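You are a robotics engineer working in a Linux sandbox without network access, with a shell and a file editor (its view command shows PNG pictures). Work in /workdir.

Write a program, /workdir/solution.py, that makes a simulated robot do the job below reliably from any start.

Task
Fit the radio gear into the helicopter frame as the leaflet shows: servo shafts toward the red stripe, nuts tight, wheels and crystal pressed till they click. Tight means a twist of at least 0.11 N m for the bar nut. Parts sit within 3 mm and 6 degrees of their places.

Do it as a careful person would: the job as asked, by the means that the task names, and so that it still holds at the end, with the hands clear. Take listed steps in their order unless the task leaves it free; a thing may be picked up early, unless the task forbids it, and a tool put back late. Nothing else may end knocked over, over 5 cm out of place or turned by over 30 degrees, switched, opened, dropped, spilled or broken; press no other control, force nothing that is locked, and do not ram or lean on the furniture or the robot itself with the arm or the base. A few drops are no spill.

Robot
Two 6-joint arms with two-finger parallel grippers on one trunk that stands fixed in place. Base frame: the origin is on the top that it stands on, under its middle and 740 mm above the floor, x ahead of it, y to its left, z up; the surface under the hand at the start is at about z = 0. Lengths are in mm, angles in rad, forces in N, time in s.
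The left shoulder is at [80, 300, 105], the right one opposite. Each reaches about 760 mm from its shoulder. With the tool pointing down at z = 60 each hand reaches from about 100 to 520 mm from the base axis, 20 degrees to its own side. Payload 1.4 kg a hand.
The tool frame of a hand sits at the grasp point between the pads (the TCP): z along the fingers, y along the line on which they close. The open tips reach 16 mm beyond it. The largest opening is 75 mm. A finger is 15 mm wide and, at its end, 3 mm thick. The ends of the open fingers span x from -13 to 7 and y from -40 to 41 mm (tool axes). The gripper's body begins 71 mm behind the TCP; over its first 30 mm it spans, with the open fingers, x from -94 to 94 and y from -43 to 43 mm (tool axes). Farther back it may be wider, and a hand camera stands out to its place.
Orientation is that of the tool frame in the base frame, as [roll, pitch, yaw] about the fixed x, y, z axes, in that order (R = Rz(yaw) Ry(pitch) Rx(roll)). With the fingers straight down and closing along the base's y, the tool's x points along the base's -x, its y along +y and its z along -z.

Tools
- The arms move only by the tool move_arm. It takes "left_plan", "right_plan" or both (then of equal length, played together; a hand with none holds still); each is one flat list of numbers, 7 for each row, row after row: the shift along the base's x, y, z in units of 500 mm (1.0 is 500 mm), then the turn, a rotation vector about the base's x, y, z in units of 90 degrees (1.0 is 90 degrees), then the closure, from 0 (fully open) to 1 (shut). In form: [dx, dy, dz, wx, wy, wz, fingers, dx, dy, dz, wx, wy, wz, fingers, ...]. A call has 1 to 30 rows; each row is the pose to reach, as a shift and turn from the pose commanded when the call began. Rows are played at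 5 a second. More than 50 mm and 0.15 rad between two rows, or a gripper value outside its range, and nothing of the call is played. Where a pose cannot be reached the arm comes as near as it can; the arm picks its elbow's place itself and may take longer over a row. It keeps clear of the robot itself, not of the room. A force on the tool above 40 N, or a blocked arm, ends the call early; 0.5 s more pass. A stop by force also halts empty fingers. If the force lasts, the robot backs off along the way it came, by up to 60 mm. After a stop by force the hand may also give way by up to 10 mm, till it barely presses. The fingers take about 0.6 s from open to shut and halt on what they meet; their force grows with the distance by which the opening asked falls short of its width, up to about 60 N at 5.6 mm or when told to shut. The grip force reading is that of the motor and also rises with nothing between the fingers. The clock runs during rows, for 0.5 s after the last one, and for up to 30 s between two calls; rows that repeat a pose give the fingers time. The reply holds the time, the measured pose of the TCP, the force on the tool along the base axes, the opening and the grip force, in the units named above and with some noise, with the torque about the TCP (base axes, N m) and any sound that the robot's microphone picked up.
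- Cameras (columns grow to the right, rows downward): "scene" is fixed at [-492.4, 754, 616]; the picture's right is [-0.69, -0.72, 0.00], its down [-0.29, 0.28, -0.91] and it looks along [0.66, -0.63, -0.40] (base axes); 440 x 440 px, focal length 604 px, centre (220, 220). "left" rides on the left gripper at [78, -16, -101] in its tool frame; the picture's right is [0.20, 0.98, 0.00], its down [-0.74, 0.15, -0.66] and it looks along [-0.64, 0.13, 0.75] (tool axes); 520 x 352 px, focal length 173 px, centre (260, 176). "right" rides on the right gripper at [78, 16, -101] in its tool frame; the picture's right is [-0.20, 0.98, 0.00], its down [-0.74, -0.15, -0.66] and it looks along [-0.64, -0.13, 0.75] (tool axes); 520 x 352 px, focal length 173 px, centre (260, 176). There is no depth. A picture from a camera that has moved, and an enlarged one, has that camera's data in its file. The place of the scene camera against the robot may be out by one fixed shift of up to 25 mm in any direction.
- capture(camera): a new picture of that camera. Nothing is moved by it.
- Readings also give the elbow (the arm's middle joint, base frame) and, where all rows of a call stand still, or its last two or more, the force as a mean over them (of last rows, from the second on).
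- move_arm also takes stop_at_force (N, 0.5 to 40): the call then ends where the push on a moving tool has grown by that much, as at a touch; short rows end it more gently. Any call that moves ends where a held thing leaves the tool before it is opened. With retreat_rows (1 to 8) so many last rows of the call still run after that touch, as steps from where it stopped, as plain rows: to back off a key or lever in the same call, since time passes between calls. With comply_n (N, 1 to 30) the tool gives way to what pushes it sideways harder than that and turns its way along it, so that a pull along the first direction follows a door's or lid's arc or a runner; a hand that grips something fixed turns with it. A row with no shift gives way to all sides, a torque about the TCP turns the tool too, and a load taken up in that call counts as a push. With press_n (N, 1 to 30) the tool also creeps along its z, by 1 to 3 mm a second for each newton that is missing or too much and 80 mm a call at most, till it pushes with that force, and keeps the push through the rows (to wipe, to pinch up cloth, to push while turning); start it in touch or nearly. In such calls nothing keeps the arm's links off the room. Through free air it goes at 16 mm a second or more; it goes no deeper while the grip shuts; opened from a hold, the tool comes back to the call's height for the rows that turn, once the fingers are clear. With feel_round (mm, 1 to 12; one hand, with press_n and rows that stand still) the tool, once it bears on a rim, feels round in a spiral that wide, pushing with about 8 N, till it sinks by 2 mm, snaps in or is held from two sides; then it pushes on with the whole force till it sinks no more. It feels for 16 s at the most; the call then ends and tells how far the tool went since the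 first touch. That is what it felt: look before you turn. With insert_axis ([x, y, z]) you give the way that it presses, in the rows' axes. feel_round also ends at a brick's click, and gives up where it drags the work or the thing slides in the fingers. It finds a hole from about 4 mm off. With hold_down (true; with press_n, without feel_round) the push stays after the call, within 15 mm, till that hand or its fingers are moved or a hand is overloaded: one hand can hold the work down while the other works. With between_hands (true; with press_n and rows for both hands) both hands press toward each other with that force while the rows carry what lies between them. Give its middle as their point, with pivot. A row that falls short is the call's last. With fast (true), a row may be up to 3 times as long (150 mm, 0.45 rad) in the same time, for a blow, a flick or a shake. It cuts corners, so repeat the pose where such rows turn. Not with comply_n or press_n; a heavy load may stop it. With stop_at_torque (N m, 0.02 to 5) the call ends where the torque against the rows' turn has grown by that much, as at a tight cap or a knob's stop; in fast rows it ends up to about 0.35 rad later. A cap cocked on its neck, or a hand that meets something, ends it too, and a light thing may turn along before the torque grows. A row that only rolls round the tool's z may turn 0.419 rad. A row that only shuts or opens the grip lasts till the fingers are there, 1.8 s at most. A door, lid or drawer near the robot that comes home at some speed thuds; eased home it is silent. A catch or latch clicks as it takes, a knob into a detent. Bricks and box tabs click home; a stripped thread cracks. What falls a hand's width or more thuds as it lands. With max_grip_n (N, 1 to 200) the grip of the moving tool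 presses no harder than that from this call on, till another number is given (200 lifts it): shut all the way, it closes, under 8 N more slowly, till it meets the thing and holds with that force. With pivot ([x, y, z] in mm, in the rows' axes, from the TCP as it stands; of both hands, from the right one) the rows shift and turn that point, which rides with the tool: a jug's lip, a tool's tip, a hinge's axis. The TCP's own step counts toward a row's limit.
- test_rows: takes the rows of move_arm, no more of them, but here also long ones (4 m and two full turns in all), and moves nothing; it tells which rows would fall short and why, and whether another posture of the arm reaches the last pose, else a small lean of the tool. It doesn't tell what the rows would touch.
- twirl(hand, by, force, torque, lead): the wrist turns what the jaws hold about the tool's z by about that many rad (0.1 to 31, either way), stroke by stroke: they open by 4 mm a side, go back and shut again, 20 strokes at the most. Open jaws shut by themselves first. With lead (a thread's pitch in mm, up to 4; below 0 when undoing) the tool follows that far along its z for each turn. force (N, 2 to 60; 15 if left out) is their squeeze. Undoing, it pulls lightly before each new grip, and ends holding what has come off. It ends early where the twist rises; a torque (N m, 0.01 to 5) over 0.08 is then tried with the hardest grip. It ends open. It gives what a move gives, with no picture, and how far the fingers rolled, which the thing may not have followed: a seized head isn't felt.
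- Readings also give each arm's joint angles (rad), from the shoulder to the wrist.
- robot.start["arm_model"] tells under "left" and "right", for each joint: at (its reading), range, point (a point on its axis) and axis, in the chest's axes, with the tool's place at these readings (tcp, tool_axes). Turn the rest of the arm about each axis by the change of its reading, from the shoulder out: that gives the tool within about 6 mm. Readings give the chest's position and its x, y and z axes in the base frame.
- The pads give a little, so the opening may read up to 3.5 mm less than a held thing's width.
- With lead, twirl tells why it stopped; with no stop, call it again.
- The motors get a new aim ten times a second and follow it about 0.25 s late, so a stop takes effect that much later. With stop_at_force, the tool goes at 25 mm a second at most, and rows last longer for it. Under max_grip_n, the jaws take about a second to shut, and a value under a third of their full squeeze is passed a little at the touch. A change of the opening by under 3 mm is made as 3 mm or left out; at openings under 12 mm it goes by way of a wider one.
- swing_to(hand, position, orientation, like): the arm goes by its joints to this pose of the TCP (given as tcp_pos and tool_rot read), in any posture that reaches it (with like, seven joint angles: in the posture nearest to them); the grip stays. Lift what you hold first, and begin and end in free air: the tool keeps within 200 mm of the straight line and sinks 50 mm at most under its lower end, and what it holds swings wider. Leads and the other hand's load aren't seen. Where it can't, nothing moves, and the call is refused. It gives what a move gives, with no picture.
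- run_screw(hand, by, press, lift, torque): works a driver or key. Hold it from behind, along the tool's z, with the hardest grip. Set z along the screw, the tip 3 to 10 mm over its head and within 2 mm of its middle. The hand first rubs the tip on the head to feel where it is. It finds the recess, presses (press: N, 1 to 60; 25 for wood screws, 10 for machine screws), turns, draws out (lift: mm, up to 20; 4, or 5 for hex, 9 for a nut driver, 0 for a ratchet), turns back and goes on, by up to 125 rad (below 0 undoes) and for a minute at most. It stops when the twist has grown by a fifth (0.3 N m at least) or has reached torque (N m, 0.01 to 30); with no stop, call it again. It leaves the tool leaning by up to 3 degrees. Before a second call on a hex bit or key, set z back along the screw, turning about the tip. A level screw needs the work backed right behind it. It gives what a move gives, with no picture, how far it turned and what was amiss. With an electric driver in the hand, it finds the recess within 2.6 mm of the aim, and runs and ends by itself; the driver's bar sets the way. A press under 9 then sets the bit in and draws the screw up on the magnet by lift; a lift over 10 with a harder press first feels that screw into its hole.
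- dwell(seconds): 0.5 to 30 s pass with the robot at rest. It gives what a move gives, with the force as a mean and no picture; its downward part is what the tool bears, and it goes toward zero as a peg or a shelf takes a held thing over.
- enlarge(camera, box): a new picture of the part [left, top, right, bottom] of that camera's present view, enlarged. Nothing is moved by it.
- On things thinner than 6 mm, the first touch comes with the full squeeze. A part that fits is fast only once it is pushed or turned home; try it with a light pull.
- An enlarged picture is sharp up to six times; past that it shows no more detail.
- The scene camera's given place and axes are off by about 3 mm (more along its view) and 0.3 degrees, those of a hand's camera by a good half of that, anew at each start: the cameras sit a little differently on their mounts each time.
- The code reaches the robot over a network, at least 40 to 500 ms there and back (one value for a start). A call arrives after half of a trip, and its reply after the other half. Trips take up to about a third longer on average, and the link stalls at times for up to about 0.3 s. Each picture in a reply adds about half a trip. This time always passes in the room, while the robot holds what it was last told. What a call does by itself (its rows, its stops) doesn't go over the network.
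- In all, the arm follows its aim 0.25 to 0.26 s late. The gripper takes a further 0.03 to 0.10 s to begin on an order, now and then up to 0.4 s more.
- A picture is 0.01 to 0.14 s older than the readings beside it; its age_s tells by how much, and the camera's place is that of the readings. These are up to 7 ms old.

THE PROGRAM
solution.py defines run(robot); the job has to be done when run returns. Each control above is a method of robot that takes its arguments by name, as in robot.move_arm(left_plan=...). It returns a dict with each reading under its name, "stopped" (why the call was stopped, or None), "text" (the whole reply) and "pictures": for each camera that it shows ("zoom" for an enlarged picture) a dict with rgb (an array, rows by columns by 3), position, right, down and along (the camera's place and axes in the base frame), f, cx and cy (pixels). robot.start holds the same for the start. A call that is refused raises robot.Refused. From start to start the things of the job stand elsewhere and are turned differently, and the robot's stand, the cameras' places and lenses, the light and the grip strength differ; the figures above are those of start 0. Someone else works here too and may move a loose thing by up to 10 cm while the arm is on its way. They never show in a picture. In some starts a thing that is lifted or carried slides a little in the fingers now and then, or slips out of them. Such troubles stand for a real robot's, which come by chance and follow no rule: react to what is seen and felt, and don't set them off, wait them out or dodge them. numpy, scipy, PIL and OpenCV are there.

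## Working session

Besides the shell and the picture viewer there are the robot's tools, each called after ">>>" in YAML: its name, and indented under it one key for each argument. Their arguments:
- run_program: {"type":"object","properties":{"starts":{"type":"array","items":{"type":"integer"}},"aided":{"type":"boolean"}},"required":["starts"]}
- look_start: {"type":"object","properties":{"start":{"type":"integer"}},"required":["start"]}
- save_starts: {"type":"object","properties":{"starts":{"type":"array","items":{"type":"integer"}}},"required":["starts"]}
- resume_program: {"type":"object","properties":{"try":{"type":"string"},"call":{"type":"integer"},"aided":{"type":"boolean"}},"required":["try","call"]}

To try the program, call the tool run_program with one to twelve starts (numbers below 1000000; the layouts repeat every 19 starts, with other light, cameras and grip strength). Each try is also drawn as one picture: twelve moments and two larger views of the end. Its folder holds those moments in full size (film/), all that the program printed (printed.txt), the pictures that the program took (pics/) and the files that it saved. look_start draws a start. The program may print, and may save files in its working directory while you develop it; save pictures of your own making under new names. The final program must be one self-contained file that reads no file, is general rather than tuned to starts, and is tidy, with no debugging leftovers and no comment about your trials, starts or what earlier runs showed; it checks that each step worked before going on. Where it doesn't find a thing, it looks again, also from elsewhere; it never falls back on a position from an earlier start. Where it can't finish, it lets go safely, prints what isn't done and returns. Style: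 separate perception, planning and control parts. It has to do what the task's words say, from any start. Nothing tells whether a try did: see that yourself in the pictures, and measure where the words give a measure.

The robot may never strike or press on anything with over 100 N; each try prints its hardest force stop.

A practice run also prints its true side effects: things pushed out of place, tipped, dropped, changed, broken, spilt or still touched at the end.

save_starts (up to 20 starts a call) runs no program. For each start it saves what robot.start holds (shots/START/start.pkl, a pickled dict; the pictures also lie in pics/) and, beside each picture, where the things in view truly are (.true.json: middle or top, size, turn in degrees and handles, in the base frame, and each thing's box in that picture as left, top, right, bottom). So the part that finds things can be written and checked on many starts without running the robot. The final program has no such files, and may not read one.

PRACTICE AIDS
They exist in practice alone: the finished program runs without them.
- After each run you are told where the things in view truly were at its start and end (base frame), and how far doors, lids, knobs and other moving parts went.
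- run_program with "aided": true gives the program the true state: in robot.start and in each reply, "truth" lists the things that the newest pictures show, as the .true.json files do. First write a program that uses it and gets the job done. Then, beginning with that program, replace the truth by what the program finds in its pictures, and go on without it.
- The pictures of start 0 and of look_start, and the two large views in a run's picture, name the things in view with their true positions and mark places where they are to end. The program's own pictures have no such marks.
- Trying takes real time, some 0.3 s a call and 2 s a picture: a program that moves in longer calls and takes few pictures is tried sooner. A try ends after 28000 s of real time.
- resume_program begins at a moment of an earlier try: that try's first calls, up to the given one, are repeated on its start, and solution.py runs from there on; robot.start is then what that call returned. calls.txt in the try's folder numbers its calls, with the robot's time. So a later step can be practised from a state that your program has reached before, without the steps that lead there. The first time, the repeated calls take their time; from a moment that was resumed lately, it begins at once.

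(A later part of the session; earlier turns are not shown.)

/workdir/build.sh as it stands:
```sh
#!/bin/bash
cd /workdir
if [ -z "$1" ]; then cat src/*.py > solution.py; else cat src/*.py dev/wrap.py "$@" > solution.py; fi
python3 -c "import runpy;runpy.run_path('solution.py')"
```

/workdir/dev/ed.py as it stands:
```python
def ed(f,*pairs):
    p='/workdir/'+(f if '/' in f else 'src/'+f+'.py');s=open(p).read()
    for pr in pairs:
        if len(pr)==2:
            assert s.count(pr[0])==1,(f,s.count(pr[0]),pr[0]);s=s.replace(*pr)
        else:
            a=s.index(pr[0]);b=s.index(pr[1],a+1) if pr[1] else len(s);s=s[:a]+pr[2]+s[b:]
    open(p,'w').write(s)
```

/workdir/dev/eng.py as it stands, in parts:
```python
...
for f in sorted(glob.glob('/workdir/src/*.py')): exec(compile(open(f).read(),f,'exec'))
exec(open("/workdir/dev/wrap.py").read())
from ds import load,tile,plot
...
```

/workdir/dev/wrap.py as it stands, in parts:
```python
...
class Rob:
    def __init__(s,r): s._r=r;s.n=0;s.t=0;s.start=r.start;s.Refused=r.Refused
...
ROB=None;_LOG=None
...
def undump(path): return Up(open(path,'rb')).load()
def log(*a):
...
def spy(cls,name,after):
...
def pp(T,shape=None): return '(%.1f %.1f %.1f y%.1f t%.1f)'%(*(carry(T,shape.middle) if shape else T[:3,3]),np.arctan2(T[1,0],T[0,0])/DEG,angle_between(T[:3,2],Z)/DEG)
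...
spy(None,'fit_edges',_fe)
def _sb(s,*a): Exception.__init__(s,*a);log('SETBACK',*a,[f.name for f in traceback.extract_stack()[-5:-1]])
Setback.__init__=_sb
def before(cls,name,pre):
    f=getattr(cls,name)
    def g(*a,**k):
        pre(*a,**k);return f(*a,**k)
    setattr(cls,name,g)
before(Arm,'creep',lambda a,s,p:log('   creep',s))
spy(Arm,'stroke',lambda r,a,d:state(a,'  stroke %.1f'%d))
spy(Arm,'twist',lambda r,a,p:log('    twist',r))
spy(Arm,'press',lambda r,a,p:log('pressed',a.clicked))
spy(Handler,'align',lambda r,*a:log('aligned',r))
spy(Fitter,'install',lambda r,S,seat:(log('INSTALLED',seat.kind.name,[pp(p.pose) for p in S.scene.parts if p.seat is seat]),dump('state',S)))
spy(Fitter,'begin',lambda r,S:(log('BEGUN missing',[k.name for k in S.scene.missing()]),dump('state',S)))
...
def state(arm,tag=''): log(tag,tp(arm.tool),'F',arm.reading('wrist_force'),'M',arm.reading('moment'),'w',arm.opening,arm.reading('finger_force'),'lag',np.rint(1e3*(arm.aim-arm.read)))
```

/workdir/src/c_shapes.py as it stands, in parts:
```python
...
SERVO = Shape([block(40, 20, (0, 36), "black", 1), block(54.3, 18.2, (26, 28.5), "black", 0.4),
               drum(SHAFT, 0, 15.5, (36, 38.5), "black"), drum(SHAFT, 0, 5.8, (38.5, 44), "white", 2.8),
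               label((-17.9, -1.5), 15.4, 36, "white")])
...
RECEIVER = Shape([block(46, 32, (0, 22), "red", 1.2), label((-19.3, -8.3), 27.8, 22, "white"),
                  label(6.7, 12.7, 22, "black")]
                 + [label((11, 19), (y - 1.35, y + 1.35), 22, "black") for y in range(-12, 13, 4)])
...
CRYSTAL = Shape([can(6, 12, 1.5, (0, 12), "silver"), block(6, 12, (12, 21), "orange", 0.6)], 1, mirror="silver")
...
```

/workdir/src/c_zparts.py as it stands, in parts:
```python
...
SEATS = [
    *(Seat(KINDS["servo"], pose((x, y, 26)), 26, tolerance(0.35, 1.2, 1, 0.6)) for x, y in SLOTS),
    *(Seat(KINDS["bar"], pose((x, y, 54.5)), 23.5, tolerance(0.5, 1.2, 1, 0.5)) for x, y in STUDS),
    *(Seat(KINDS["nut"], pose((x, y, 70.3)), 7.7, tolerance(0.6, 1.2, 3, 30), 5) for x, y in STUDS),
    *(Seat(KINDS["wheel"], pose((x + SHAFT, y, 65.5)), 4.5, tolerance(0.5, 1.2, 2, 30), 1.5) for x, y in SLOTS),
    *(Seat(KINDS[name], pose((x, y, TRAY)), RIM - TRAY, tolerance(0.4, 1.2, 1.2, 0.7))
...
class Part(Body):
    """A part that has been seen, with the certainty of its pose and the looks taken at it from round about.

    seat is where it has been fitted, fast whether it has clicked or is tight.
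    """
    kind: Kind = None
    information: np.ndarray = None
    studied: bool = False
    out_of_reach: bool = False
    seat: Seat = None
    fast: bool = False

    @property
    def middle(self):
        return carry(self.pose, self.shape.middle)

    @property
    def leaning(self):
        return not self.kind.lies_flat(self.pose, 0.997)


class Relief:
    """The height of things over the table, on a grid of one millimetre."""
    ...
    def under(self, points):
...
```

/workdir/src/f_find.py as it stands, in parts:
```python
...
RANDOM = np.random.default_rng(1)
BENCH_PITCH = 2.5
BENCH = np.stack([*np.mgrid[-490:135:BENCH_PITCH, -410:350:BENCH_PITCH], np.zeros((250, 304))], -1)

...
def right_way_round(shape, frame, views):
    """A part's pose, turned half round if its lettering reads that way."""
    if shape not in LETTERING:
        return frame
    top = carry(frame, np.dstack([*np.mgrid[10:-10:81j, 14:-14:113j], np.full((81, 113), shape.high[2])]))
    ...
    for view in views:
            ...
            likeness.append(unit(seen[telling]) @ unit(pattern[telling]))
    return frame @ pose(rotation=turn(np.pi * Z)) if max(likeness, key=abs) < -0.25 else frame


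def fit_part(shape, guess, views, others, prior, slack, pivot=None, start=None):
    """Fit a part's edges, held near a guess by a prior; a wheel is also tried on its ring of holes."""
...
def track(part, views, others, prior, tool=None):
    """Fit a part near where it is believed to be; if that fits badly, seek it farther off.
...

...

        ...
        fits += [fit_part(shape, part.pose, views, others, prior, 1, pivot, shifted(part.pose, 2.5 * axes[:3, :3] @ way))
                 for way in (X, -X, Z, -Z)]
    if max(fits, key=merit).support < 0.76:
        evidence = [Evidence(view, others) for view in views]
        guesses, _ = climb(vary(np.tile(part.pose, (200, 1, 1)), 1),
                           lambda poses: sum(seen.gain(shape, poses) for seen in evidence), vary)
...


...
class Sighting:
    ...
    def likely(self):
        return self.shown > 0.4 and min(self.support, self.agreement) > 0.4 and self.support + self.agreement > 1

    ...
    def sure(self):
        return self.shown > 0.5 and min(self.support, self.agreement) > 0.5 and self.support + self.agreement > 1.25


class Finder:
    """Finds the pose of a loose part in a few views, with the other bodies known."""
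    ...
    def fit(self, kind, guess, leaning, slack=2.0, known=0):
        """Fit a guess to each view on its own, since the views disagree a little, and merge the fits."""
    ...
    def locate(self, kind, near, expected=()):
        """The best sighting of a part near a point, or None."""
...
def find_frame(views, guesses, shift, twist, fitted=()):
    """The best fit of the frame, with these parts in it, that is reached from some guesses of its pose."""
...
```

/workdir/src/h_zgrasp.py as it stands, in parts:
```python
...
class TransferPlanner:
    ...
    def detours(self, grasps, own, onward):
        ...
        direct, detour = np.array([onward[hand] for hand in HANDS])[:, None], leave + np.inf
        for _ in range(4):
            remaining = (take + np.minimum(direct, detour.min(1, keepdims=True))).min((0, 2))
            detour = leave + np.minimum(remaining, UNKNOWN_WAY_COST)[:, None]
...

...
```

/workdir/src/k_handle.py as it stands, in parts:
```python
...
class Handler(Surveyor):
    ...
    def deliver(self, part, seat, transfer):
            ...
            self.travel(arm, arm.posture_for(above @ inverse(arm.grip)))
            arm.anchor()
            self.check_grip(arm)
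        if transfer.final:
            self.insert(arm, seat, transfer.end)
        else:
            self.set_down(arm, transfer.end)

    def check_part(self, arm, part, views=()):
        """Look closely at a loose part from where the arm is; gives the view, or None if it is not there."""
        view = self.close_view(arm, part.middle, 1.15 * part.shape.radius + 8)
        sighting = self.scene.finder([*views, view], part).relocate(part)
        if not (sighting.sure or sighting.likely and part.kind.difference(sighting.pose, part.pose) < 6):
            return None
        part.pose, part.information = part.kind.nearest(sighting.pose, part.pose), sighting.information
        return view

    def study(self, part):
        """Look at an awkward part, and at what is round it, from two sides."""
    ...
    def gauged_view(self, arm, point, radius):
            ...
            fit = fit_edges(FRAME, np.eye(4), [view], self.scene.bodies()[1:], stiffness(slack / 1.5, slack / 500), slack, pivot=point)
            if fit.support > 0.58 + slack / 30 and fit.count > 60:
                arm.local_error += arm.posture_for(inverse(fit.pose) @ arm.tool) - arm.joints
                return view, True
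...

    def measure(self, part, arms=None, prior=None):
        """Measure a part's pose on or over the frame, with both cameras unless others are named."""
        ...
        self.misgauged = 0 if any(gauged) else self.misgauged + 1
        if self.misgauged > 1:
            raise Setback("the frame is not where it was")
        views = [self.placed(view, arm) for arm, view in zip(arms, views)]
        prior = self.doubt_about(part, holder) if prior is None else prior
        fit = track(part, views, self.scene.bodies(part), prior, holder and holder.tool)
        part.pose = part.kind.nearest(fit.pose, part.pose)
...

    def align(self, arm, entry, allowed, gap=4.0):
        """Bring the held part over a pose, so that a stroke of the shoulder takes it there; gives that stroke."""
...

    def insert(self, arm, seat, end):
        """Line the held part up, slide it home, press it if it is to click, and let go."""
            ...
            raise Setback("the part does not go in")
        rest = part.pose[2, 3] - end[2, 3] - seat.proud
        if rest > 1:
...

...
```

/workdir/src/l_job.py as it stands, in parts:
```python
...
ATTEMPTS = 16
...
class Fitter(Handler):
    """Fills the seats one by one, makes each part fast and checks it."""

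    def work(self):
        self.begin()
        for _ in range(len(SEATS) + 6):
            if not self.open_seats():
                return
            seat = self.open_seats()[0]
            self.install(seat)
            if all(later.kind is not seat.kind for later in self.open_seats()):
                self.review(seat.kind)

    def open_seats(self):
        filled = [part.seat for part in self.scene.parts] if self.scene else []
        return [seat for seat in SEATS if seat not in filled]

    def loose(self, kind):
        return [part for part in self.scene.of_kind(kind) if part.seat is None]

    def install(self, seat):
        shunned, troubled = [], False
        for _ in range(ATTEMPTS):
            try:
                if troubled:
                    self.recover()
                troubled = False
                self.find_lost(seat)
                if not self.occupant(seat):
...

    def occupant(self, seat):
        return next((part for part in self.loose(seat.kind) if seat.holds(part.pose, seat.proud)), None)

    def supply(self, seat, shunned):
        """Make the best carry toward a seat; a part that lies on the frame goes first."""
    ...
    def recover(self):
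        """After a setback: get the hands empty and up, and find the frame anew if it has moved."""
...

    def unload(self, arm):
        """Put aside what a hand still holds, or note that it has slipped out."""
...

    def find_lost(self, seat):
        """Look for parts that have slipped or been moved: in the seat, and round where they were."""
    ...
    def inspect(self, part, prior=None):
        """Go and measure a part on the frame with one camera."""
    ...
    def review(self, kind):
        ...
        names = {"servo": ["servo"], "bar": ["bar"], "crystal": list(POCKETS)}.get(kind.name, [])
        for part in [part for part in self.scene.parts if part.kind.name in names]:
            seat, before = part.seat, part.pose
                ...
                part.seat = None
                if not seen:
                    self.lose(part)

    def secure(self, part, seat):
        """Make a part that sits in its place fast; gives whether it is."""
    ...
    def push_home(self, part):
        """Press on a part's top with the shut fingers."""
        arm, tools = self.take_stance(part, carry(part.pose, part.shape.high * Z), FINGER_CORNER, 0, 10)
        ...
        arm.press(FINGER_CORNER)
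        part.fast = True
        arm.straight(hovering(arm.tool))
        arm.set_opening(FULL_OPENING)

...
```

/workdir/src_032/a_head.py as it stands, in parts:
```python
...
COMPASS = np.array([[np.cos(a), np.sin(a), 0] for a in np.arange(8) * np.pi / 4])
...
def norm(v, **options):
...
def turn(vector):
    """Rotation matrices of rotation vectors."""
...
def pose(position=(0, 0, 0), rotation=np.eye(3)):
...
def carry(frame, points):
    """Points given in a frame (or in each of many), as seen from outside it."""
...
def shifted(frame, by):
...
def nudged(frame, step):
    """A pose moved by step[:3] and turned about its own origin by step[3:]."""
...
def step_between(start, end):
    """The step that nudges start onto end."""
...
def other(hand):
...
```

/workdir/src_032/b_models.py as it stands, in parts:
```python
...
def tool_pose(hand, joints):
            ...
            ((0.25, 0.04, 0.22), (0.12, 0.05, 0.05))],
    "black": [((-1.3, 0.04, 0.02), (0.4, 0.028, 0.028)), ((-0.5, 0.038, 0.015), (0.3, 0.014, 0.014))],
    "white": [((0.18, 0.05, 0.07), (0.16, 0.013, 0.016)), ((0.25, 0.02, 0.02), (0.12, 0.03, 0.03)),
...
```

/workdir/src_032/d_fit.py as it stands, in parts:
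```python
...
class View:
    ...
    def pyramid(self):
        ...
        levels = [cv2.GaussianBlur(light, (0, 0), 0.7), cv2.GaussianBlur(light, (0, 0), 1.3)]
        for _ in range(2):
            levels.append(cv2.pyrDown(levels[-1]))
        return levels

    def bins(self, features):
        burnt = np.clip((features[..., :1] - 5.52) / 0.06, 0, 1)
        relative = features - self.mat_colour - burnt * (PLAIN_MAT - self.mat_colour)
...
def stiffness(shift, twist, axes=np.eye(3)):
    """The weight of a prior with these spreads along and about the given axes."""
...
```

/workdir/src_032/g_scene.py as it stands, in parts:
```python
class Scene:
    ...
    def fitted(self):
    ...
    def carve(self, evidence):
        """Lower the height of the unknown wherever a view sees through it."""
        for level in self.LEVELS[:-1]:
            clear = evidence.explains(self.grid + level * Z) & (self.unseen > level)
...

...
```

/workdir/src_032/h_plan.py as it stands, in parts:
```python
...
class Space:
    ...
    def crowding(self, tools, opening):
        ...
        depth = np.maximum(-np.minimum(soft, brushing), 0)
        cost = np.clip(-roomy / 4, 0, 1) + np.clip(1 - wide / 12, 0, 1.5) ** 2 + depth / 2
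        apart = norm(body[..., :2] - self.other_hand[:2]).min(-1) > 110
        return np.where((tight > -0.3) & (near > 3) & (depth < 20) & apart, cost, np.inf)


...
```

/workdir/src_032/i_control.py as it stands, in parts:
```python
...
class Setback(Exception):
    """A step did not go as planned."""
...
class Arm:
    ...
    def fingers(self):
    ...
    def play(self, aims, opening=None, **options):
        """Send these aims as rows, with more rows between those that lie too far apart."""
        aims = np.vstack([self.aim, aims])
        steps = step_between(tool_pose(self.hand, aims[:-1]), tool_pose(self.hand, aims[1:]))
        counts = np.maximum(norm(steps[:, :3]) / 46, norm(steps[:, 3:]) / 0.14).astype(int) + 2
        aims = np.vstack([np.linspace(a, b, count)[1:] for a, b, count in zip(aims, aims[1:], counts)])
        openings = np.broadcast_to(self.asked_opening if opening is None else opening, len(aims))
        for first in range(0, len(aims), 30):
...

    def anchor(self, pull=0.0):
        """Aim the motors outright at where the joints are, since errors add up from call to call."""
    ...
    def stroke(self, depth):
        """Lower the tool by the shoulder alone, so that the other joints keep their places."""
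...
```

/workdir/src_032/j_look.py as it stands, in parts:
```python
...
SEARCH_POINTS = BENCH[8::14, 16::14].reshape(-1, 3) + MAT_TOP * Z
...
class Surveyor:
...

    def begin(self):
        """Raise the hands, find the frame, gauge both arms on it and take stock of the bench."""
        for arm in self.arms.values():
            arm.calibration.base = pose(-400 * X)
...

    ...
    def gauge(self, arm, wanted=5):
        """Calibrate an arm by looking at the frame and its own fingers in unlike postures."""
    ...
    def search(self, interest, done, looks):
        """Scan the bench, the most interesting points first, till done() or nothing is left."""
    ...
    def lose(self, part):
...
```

```bash
cd /workdir; cat > /tmp/e1.py <<'E'
import sys;sys.path.insert(0,'/workdir/dev')
from ed import ed
ed('b_models',('''((-0.5, 0.038, 0.015), (0.3, 0.014, 0.014))],''','''((-0.5, 0.038, 0.015), (0.3, 0.014, 0.014)),
              ((-1.8, 0.18, 0.16), (0.3, 0.05, 0.06))],'''))
ed('g_scene',('''        """Lower the height of the unknown wherever a view sees through it."""
''','''        """Lower the height of the unknown wherever a view sees through it or a known part lies."""
        self.unseen[Relief(self.parts).under(self.grid) > 0] = 0
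'''))
ed('h_plan',('''(near > 3) & (depth < 20) & apart''','''(near > 3) & (brushing > -20) & (soft > -60) & apart'''),
 ('''** 2 + depth / 2
''','''** 2 + 12 * np.tanh(depth / 24)
'''))
ed('f_find',('''return self.shown > 0.4 and min(self.support, self.agreement) > 0.4 and self.support + self.agreement > 1''',
 '''return min(self.shown, self.support) > 0.4 and 2 * self.support + self.agreement > 1.5'''),
 ('''return self.shown > 0.5 and min(self.support, self.agreement) > 0.5 and self.support + self.agreement > 1.25''',
  '''return min(self.shown, self.support, self.agreement + 0.1) > 0.5 and self.support + self.agreement > 1.25'''),
 ('''                 for way in (X, -X, Z, -Z)]
''','''                 for way in (X, -X, Z, -Z)]
        if shape in (SERVO, RECEIVER):
            fits.append(fit_part(shape, part.pose @ HALF_TURN, views, others, prior, 1.5, carry(HALF_TURN, pivot)))
'''),
 ('''frame @ pose(rotation=turn(np.pi * Z)) if max''','''frame @ HALF_TURN if max'''),
 ('''BENCH_PITCH = 2.5
''','''HALF_TURN = pose(rotation=turn(np.pi * Z))
BENCH_PITCH = 2.5
'''))
ed('i_control',('''        aims = np.vstack([self.aim, aims])
        steps = step_between(tool_pose(self.hand, aims[:-1]), tool_pose(self.hand, aims[1:]))
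        counts = np.maximum(norm(steps[:, :3]) / 46, norm(steps[:, 3:]) / 0.14).astype(int) + 2
        aims = np.vstack([np.linspace(a, b, count)[1:] for a, b, count in zip(aims, aims[1:], counts)])
''','''        for _ in range(2):
            aims = np.vstack([self.aim, aims])
            steps = step_between(tool_pose(self.hand, aims[:-1]), tool_pose(self.hand, aims[1:]))
            counts = np.maximum(norm(steps[:, :3]) / 46, norm(steps[:, 3:]) / 0.14).astype(int) + 2
            aims = np.vstack([np.linspace(a, b, count)[1:] for a, b, count in zip(aims, aims[1:], counts)])
'''))
ed('c_zparts',('''    fast: bool = False

''','''    fast: bool = False
    pushes: int = 0

'''),('''fast whether it has clicked or is tight.''','''fast whether it has clicked or is tight, pushes how often it was pushed after.'''))
ed('k_handle',('''            if fit.support > 0.58 + slack / 30 and fit.count > 60:
''','''            shift = norm(carry(fit.pose, point) - point)
            if fit.support > min(0.5 + shift / 12, 0.58 + slack / 30) and fit.count > min(25 + 15 * shift, 60):
'''),
('''        for _ in range(4):
            height = self.align(arm, entry, seat.allowed)''','''        rest = part.pose''','''        for attempt in range(6):
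            aside = 0.5 * COMPASS[2 * attempt % len(COMPASS)] * (attempt > 1)
            if self.slides_in(arm, entry, self.align(arm, shifted(entry, aside), seat.allowed)):
                break
            arm.stroke(-5)
            arm.anchor()
        else:
            raise Setback("the part does not go in")
'''),
('''    def insert(self, arm, seat, end):''','''    def slides_in(self, arm, entry, height):
        """Lower the held part gently from a height over its entry; gives whether it has gone past."""
        arm.clicked = False
        for depth in (height + 5, 5):
            arm.stroke(depth)
            self.measure(arm.held)
            sunk = entry[2, 3] - arm.held.pose[2, 3]
            if not 0.7 < sunk < 1.6:
                break
        return sunk > 1.6

    def insert(self, arm, seat, end):'''))
ed('j_look',('''    def begin(self):
        """Raise the hands, find the frame, gauge both arms on it and take stock of the bench."""
''','''    def raise_hands(self):
'''),('''            arm.anchor()
        for arm in self.arms.values():
            self.find_frame(arm)
            self.gauge(arm)
        self.search(np.full(len(SEARCH_POINTS), 2.0), lambda: False, 10)
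''','''            arm.anchor()

    def begin(self):
        """Find the frame, gauge both arms on it and take stock of the bench."""
        if self.scene is None:
            self.raise_hands()
        self.calibrate()
        self.search(np.full(len(SEARCH_POINTS), 2.0), lambda: False, 10)
        return True

    def calibrate(self):
        for arm in self.arms.values():
            arm.calibration.sightings.clear()
            self.find_frame(arm)
            self.gauge(arm)
        self.misgauged = 0
'''))
ed('l_job',('''    def work(self):''','''    def open_seats''','''    def work(self):
        if not self.persist(self.begin, 3):
            raise Setback("the helicopter frame was not found")
        for _ in range(len(SEATS) + 8):
            if not self.open_seats():
                return
            seat = self.open_seats()[0]
            if not self.persist(partial(self.install, seat, []), ATTEMPTS):
                raise Setback(f"a {seat.kind.name} could not be fitted")
            if all(later.kind is not seat.kind for later in self.open_seats()):
                self.persist(partial(self.review, seat.kind), 3)

    def persist(self, step, attempts):
        """Try a step till it succeeds, recovering after each setback or degenerate fit; gives whether it did."""
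        for _ in range(attempts):
            try:
                if self.troubled:
                    self.recover()
                if step():
                    return True
            except (Setback, ValueError):
                self.troubled = True
        return False

'''),
('''    def install(self, seat):''','''    def occupant''','''    def install(self, seat, shunned):
        """Take the next step toward filling a seat; gives whether it is filled now."""
        place = self.as_built(seat)
        self.find_lost(place)
        if not self.occupant(place):
            self.supply(place, shunned)
        part = self.occupant(place)
        if part and self.secure(part, place):
            part.seat = seat
        return seat not in self.open_seats()

    def as_built(self, seat):
        """The seat where it really is: the crystal's goes with the receiver, which has play in its pocket."""
        if seat.kind.shape is not CRYSTAL:
            return seat
        receiver = next(part for part in self.scene.fitted() if part.shape is RECEIVER)
        play = step_between(receiver.seat.pose, receiver.pose) * [1, 1, 0, 0, 0, 1]
        return replace(seat, pose=nudged(seat.pose, np.clip(play, -0.8, 0.8)))

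'''),
('''        if self.misgauged > 1:
            self.misgauged = 0''','''    def unload''','''        if self.misgauged > 1:
            self.calibrate()
        self.troubled = False

'''),
('''                if not seen:
                    self.lose(part)
''','''                if not seen:
                    self.lose(part)
        return True
'''),
('''for part in [part for part in self.scene.parts if part.kind.name in names]:''','''for part in [part for part in self.scene.fitted() if part.kind.name in names]:'''),
('''        part.fast = True
''','''        part.pushes += 1
        part.fast = arm.clicked or part.pushes > 1
'''),
('''        """Press on a part's top with the shut fingers."""''','''        """Press on a part's top with the shut fingers; one that stays silent twice has clicked before."""'''),
('''makes each part fast and checks it."""

''','''makes each part fast and checks it."""
    troubled = False

'''))
ed('dev/wrap.py',('''spy(Fitter,'install',lambda r,S,seat:(log(''','''spy(Fitter,'install',lambda r,S,seat,sh:r and (log('''),
('''def _sb(s,*a): Exception.__init__(s,*a);log('SETBACK',*a,[f.name for f in traceback.extract_stack()[-5:-1]])''',
'''def _sb(s,*a):
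    Exception.__init__(s,*a);log('SETBACK',*a,[f.name for f in traceback.extract_stack()[-5:-1]])
    if ROB and ('did not get' in a[0] or 'missed' in a[0]):
        L=sys._getframe(1).f_locals;arm=L.get('arm',L['self']);state(arm,'blocked');ROB.capture(camera=arm.hand);ROB.capture(camera=other(arm.hand))
_ps=Fitter.persist
def _persist(S,step,n):
    def st():
        try: return step()
        except ValueError: log('VALUEERROR',traceback.format_exc());raise
    return _ps(S,st,n)
Fitter.persist=_persist'''))
E
python3 /tmp/e1.py; grep -n "COMPASS =" src/*.py; cat dev/m6.py; cat st; cat dev/w11.py | head -30
```

```text
src/a_head.py:29:COMPASS = np.array([[np.cos(a), np.sin(a), 0] for a in np.arange(8) * np.pi / 4])
run=harness(run)
#!/usr/bin/env python3
import sys,glob,re,collections
for d in sorted(glob.glob('/workdir/runs/%s_*'%sys.argv[1]),key=lambda d:int(d.split('start')[1])):
    L=open(d+'/log.txt').read().split('\n');n=int(d.split('start')[1]);s=''
    for l in L:
        m=re.match(r'\[(\d+) (\d+)s c(\d+)\] (.*)',l)
        if not m: continue
        c,t,cpu,x=m.groups()
        if x.startswith('INSTALLED'): s+=' '+x.split()[1][:3].upper()
        elif x.startswith('SETBACK'): s+=' <%s %s>'%(c,'slip' if 'left the tool' in x else x[8:].split('[')[0].replace('the part ','')[:32].strip())
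        elif x.startswith('BEGUN'): s+=x[13:].replace("'",'')
        elif x.startswith('Traceback'): s+=' CRASH'
        elif x in('* seek','* set_down','* push_home','* lose'): s+=' '+x[2:]
        elif 'heard' in x and 'snap' not in x: s+=' (%s %s)'%(c,x.split('heard: ')[1][:20])
    print(n,'L%d'%(n%19),t+'s','cpu'+cpu,s)
from eng import *
S=undump(sorted(glob.glob('../runs/028_start197/d/*state.pkl'))[0])
def follow(a,path,*x,**k):
    a.read=path[-1]-a.correction(path[-1],np.zeros(6));a.aim=a.read.copy()
Arm.follow=follow;Arm.anchor=lambda *a:0;Arm.call=lambda a,c,**k:(print(c,{n:len(v)/7 for n,v in k.items()}),{'text':''})[1]
for seat in SEATS[:9]:
    p=S.loose(seat.kind)[0];r=S.plan(p,seat,[('left',np.eye(4),np.inf)]);S.attainable(r)
    if r.final:
        arm=S.arms[r.hand];arm.held=p;arm.grip=inverse(r.grasp.tool);entry=shifted(r.end,seat.depth*Z)
        S.travel(arm,arm.posture_for(shifted(entry,16*Z)@r.grasp.tool));t=time.time()
        S.post_watcher(arm,p,entry,entry@r.grasp.tool);w=S.arms[other(r.hand)];s=w.camera[:3,3]-entry[:3,3]
        print(seat.kind.name,tp(entry@r.grasp.tool),unit(s)@(entry@r.grasp.tool)[:3,:3],round(norm(s)),'%.1fs'%(time.time()-t),room_between(arm_balls(w.calibration,w.joints),arm_balls(arm.calibration,arm.joints)).round());arm.held=None
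    p.seat=seat;p.pose=seat.pose
    if seat.kind.name=='nut': h,t=stances(*S.surroundings(p),seat.pose[:3,3]+7*Z,PAD,30);print(h,len(t),tp(t[0]))
for f in glob.glob('../runs/028_start197/d/*loc_*.pkl')[:6]:
    v,b,kind,near,r=undump(f)
    if r: n=Finder(v,b,Relief(b)).relocate(Part(kind.shape,r.pose,kind,np.eye(6)));print(kind.name,round(r.support,2),round(n.support,2),kind.difference(r.pose,n.pose).round(1))
```

```bash
cd /workdir; for a in "201 1326 1400" "204 1374 1420" "205 1612 1660"; do set -- $a; echo == $1; ./lg2 032:$1 $2 $3 | grep -v "inspect" | head -14; done; ./st 032 | grep -E "^(201|204|205|198|200)" | cut -c1-700
```

```text
== 201
1326 track crystal 2 (28.9 64.0 43.4 y179.0 t1.3) 0.85 212 moved 1.26
1326 INSTALLED crystal ['(28.9 64.0 43.4 y179.0 t1.3)']
1326 * review
1329 track receiver 1 (28.0 63.9 26.9 y-0.2 t0.3) 0.88 167 moved 1.36
1331 track battery 1 (2.9 122.8 25.5 y-0.7 t1.6) 0.94 153 moved 3.99
1333 track battery 1 (1.5 122.0 26.8 y-0.3 t0.8) 0.93 153 moved 1.41
1335 track gyro 1 (-25.4 65.2 24.1 y0.2 t1.8) 0.91 144 moved 4.56
1337 track gyro 1 (-26.8 64.8 25.6 y0.7 t1.0) 0.79 156 moved 2.44
1339 track gyro 1 (-26.5 65.0 25.5 y0.5 t1.4) 0.77 156 moved 2.75
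1339 plan gyro ('left', True, (0.4), [-14.0, 0.0, 17.0], (40.0), '(-41 65 53 h0 l1)', '(-43 64 54 h-0 l-0)', '(-29.0 64.0 26.1 y0.0 t0.0)')
1346 track gyro 2 (-28.0 64.4 26.4 y0.5 t0.5) 0.75 248 moved 2.15
1352 track gyro 1 (-30.0 65.3 57.5 y1.5 t1.4) 0.74 147 moved 1.98
1352 grip gyro w 39.6 [ 0.5 -0. -1.1 -0.8 0.7 -0.8]
1356 track gyro 1 (-28.3 62.5 47.6 y-0.6 t0.4) 0.68 154 moved 0.49
== 204
1374 track crystal 2 (29.5 63.5 43.3 y-179.5 t1.5) 0.8 175 moved 1.28
1374 INSTALLED crystal ['(29.5 63.5 43.3 y-179.5 t1.5)']
1374 * review
1377 track gyro 1 (-27.8 64.3 25.7 y0.6 t1.7) 0.79 158 moved 2.24
1379 track battery 1 (0.6 122.7 26.7 y-0.6 t0.8) 0.93 152 moved 1.45
1381 track receiver 1 (29.4 63.9 26.3 y-0.2 t0.7) 0.89 176 moved 0.58
1381 * recover
1384 end
== 205
1612 track crystal 2 (29.5 63.7 43.6 y-2.3 t2.0) 0.88 214 moved 2.2
1612 INSTALLED crystal ['(29.5 63.7 43.6 y-2.3 t2.0)']
1612 * review
1615 track receiver 1 (29.4 64.3 26.3 y-0.4 t0.8) 0.9 186 moved 1.72
1617 track gyro 1 (-26.2 65.8 23.9 y-1.0 t2.9) 0.88 141 moved 5.05
1619 track gyro 1 (-28.0 64.9 26.3 y-1.1 t1.8) 0.8 155 moved 1.59
1621 track battery 1 (0.5 122.8 26.1 y-0.2 t0.5) 0.93 153 moved 1.86
1621 * recover
1624 end
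198 L8 2551s cpu141  [servo] SER SER SER set_down SER BAR set_down BAR <441 the frame is not where it was> set_down lose <484 is gone> seek NUT NUT WHE WHE WHE WHE REC GYR BAT set_down CRY
200 L10 2530s cpu139  [] SER SER SER set_down SER BAR BAR <421 the hand did not get there> NUT <664 is not where it was> NUT WHE WHE WHE WHE REC GYR BAT set_down CRY <1278 there is no place to look from>
201 L11 2362s cpu160  [gyro] SER SER lose <190 is gone> seek lose <199 is gone> seek set_down SER set_down SER lose <329 is gone> seek BAR BAR NUT <657 the hand did not get there> NUT WHE WHE WHE WHE REC seek GYR set_down BAT set_down CRY GYR
204 L14 2581s cpu131  [] SER SER SER SER <292 slip> lose seek BAR BAR BAR NUT NUT WHE WHE WHE WHE <1065 slip> lose seek REC GYR BAT set_down CRY
205 L15 2993s cpu180  [] <108 slip> lose seek SER set_down SER set_down SER set_down SER SER BAR BAR BAR NUT NUT WHE WHE WHE WHE REC GYR BAT set_down set_down set_down <1566 does not go in> set_down CRY
```

```bash
cd /workdir; cat > /tmp/e1.py <<'E'
import sys;sys.path.insert(0,'/workdir/dev')
from ed import ed
ed('l_job',('seen = self.inspect(part).support > 0.55','seen = self.inspect(part, RESTING).support > 0.55'),
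('''if self.inspect(part).support > 0.7 and''','''if self.inspect(part, None if seat.proud else RESTING).support > 0.7 and'''),
('''FINGER_CORNER = ''','''RESTING = stiffness([1.5, 1.5, 0.1], [0.02, 0.02, 0.05])  # one camera tells little of a part's height
FINGER_CORNER = '''),('def inspect(self, part, prior=None):','def inspect(self, part, prior):'))
E
python3 /tmp/e1.py; grep -n "def stiffness" -A8 src/d_fit.py; cd dev; cat > w14.py <<'E'
from eng import *
for a in '201:1331 201:1335 201:1337 201:1339 205:1617 200:409 200:411'.split():
    s,n=a.split(':');f=glob.glob(f'../runs/032_start{s}/d/{int(n):04d}_sight*')[0];v,o,k,(P,pr,t),r=undump(f)
    q=track(Part(k.shape,P,k),v,o,RESTING);print(k.name,pp(P),pp(r.pose),round(r.support,2),pp(q.pose),round(q.support,2))
for a in '203:47 203:225 211:83 211:241 211:254 211:297 211:302 208:263 208:99 207:58 199:78 199:91 201:190 202:83 201:46 201:93 208:58 208:85'.split():
    s,n=a.split(':');f=glob.glob(f'../runs/032_start{s}/d/{int(n):04d}_loc*')[0];v,b,k,near,r=undump(f)
    q=Finder(v,b,Relief(b)).locate(k,near);print(a,*['%s %.2f %.2f %s'%(pp(x.pose,SERVO),x.support,x.agreement,x.sure) for x in (r,q)])
E
python3 w14.py
```

```text
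229:def stiffness(shift, twist, axes=np.eye(3)):
230-    """The weight of a prior with these spreads along and about the given axes."""
231-    weights = 1 / np.concatenate([np.broadcast_to(shift, 3), np.broadcast_to(twist, 3)]) ** 2
232-    both = np.kron(np.eye(2), axes[:3, :3])
233-    return both @ np.diag(weights) @ both.T
234-
235-
236-def loosened(information, shift, twist):
237-    """A fit's certainty with some more doubt added."""
battery (0.7 121.5 27.5 y-0.2 t0.5) (2.9 122.8 25.5 y-0.7 t1.6) 0.94 (0.6 121.3 27.5 y0.1 t0.0) 0.92
gyro (-28.4 64.0 26.2 y0.3 t0.7) (-25.4 65.2 24.1 y0.2 t1.8) 0.91 (-27.3 64.0 26.0 y-0.6 t1.3) 0.87
gyro (-28.4 64.0 26.2 y0.3 t0.7) (-26.8 64.8 25.6 y0.7 t1.0) 0.79 (-27.4 64.5 26.1 y0.9 t0.8) 0.76
gyro (-28.4 64.0 26.2 y0.3 t0.7) (-26.5 65.0 25.5 y0.5 t1.4) 0.77 (-27.3 64.6 26.1 y0.6 t1.1) 0.79
gyro (-29.0 64.3 26.5 y-1.4 t0.6) (-26.2 65.8 23.9 y-1.0 t2.9) 0.88 (-28.3 64.0 26.4 y-1.7 t1.3) 0.83
bar (26.9 -59.6 54.6 y-179.9 t0.4) (26.7 -59.7 55.1 y-179.9 t1.7) 0.92 (27.0 -59.5 54.7 y-179.8 t1.3) 0.92
bar (-28.0 -59.8 54.8 y179.9 t0.3) (-28.5 -59.7 54.5 y179.5 t2.9) 0.87 (-28.6 -60.0 54.7 y178.9 t2.6) 0.86
203:47 (-77.4 -331.6 10.5 y-8.0 t88.7) 0.81 0.42 False (-77.2 -331.8 10.0 y-7.2 t90.0) 0.89 0.86 True
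203:225 (-77.4 -329.9 9.9 y-7.2 t90.0) 0.61 0.56 False (-77.4 -329.7 9.1 y-7.4 t90.1) 0.65 0.62 True
211:83 (-136.3 -314.1 10.0 y7.1 t90.0) 0.28 0.47 False (-137.8 -320.2 10.0 y-18.1 t90.0) 0.78 0.75 True
211:241 (-136.9 -320.5 10.0 y-18.0 t90.0) 0.66 0.44 False (-136.9 -320.4 10.0 y162.0 t90.0) 0.80 0.82 True
211:254 (-133.6 -311.5 10.0 y-18.0 t90.0) 0.43 0.53 False (-136.1 -319.2 10.0 y-18.0 t90.0) 0.70 0.84 True
211:297 (-138.4 -317.0 10.0 y-17.9 t90.0) 0.55 0.67 False (-134.5 -317.1 10.2 y-107.7 t90.0) 0.43 0.73 False
211:302 (-139.2 -318.1 9.8 y-17.7 t90.0) 0.63 0.53 False (-139.3 -318.1 9.8 y-17.6 t90.0) 0.59 0.62 False
208:263 (55.3 -319.7 9.5 y-29.0 t89.0) 0.64 0.64 True (54.9 -319.5 9.9 y151.7 t90.0) 0.71 0.87 True
208:99 (54.9 -319.8 9.9 y-28.0 t90.0) 0.66 0.66 True (55.1 -319.8 9.8 y151.9 t90.0) 0.81 0.87 True
207:58 (-51.3 -302.3 22.4 y-69.1 t90.6) 0.40 0.68 False (-52.1 -316.1 9.9 y-158.0 t90.0) 0.81 0.76 True
199:78 (-58.2 -315.1 10.0 y36.4 t90.0) 0.36 0.54 False (-53.6 -322.3 9.9 y35.8 t90.0) 0.94 0.75 True
199:91 (-60.0 -320.9 10.0 y-49.1 t90.0) 0.47 0.55 False (-53.8 -322.8 10.1 y35.5 t90.0) 0.99 0.79 True
201:190 (-31.0 -273.5 34.0 y114.3 t0.1) 0.68 0.33 False (-30.8 -274.0 34.2 y114.3 t0.0) 0.74 0.72 True
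202:83 (-31.9 -316.1 10.0 y-165.2 t90.0) 0.41 0.69 False (-46.2 -288.1 34.1 y-165.9 t0.0) 0.88 0.82 True
201:46 (-54.3 -215.6 21.9 y-162.3 t90.0) 0.36 0.77 False (-59.0 -202.1 33.9 y-0.2 t0.0) 0.92 0.83 True
201:93 (51.8 -224.4 22.0 y-95.9 t90.0) 0.36 0.78 False (53.8 -224.3 22.0 y91.5 t90.0) 0.37 0.82 False
208:58 (-50.2 -219.7 22.0 y20.0 t90.0) 0.35 0.68 False (-50.2 -219.8 22.0 y19.9 t90.0) 0.38 0.72 False
208:85 (-55.4 -218.1 21.9 y8.0 t90.0) 0.42 0.67 False (-55.0 -217.6 21.9 y-170.4 t90.0) 0.40 0.71 False
```

```bash
cd /workdir; (cd dev; python3 w11.py 2>&1 | tail -8); ./build.sh dev/m6.py; rm -rf src_033; cp -r src src_033; du -sh runs; df -h /workdir | tail -1
```

```text
left 26 (-30 -62 88 h36 l15)
wheel (7 -1 87 h-150 l-10) [-0.86 -0.02 -0.52] 341 0.5s 60.0
nut 0.84 0.84 0.0
wheel 0.85 0.85 0.3
servo 0.32 0.31 0.2
wheel 0.71 0.75 0.6
bar 0.77 0.8 1.8
servo 0.85 0.85 0.1
8.4G	runs
/dev/vda        252G   10G   72G  13% /
```

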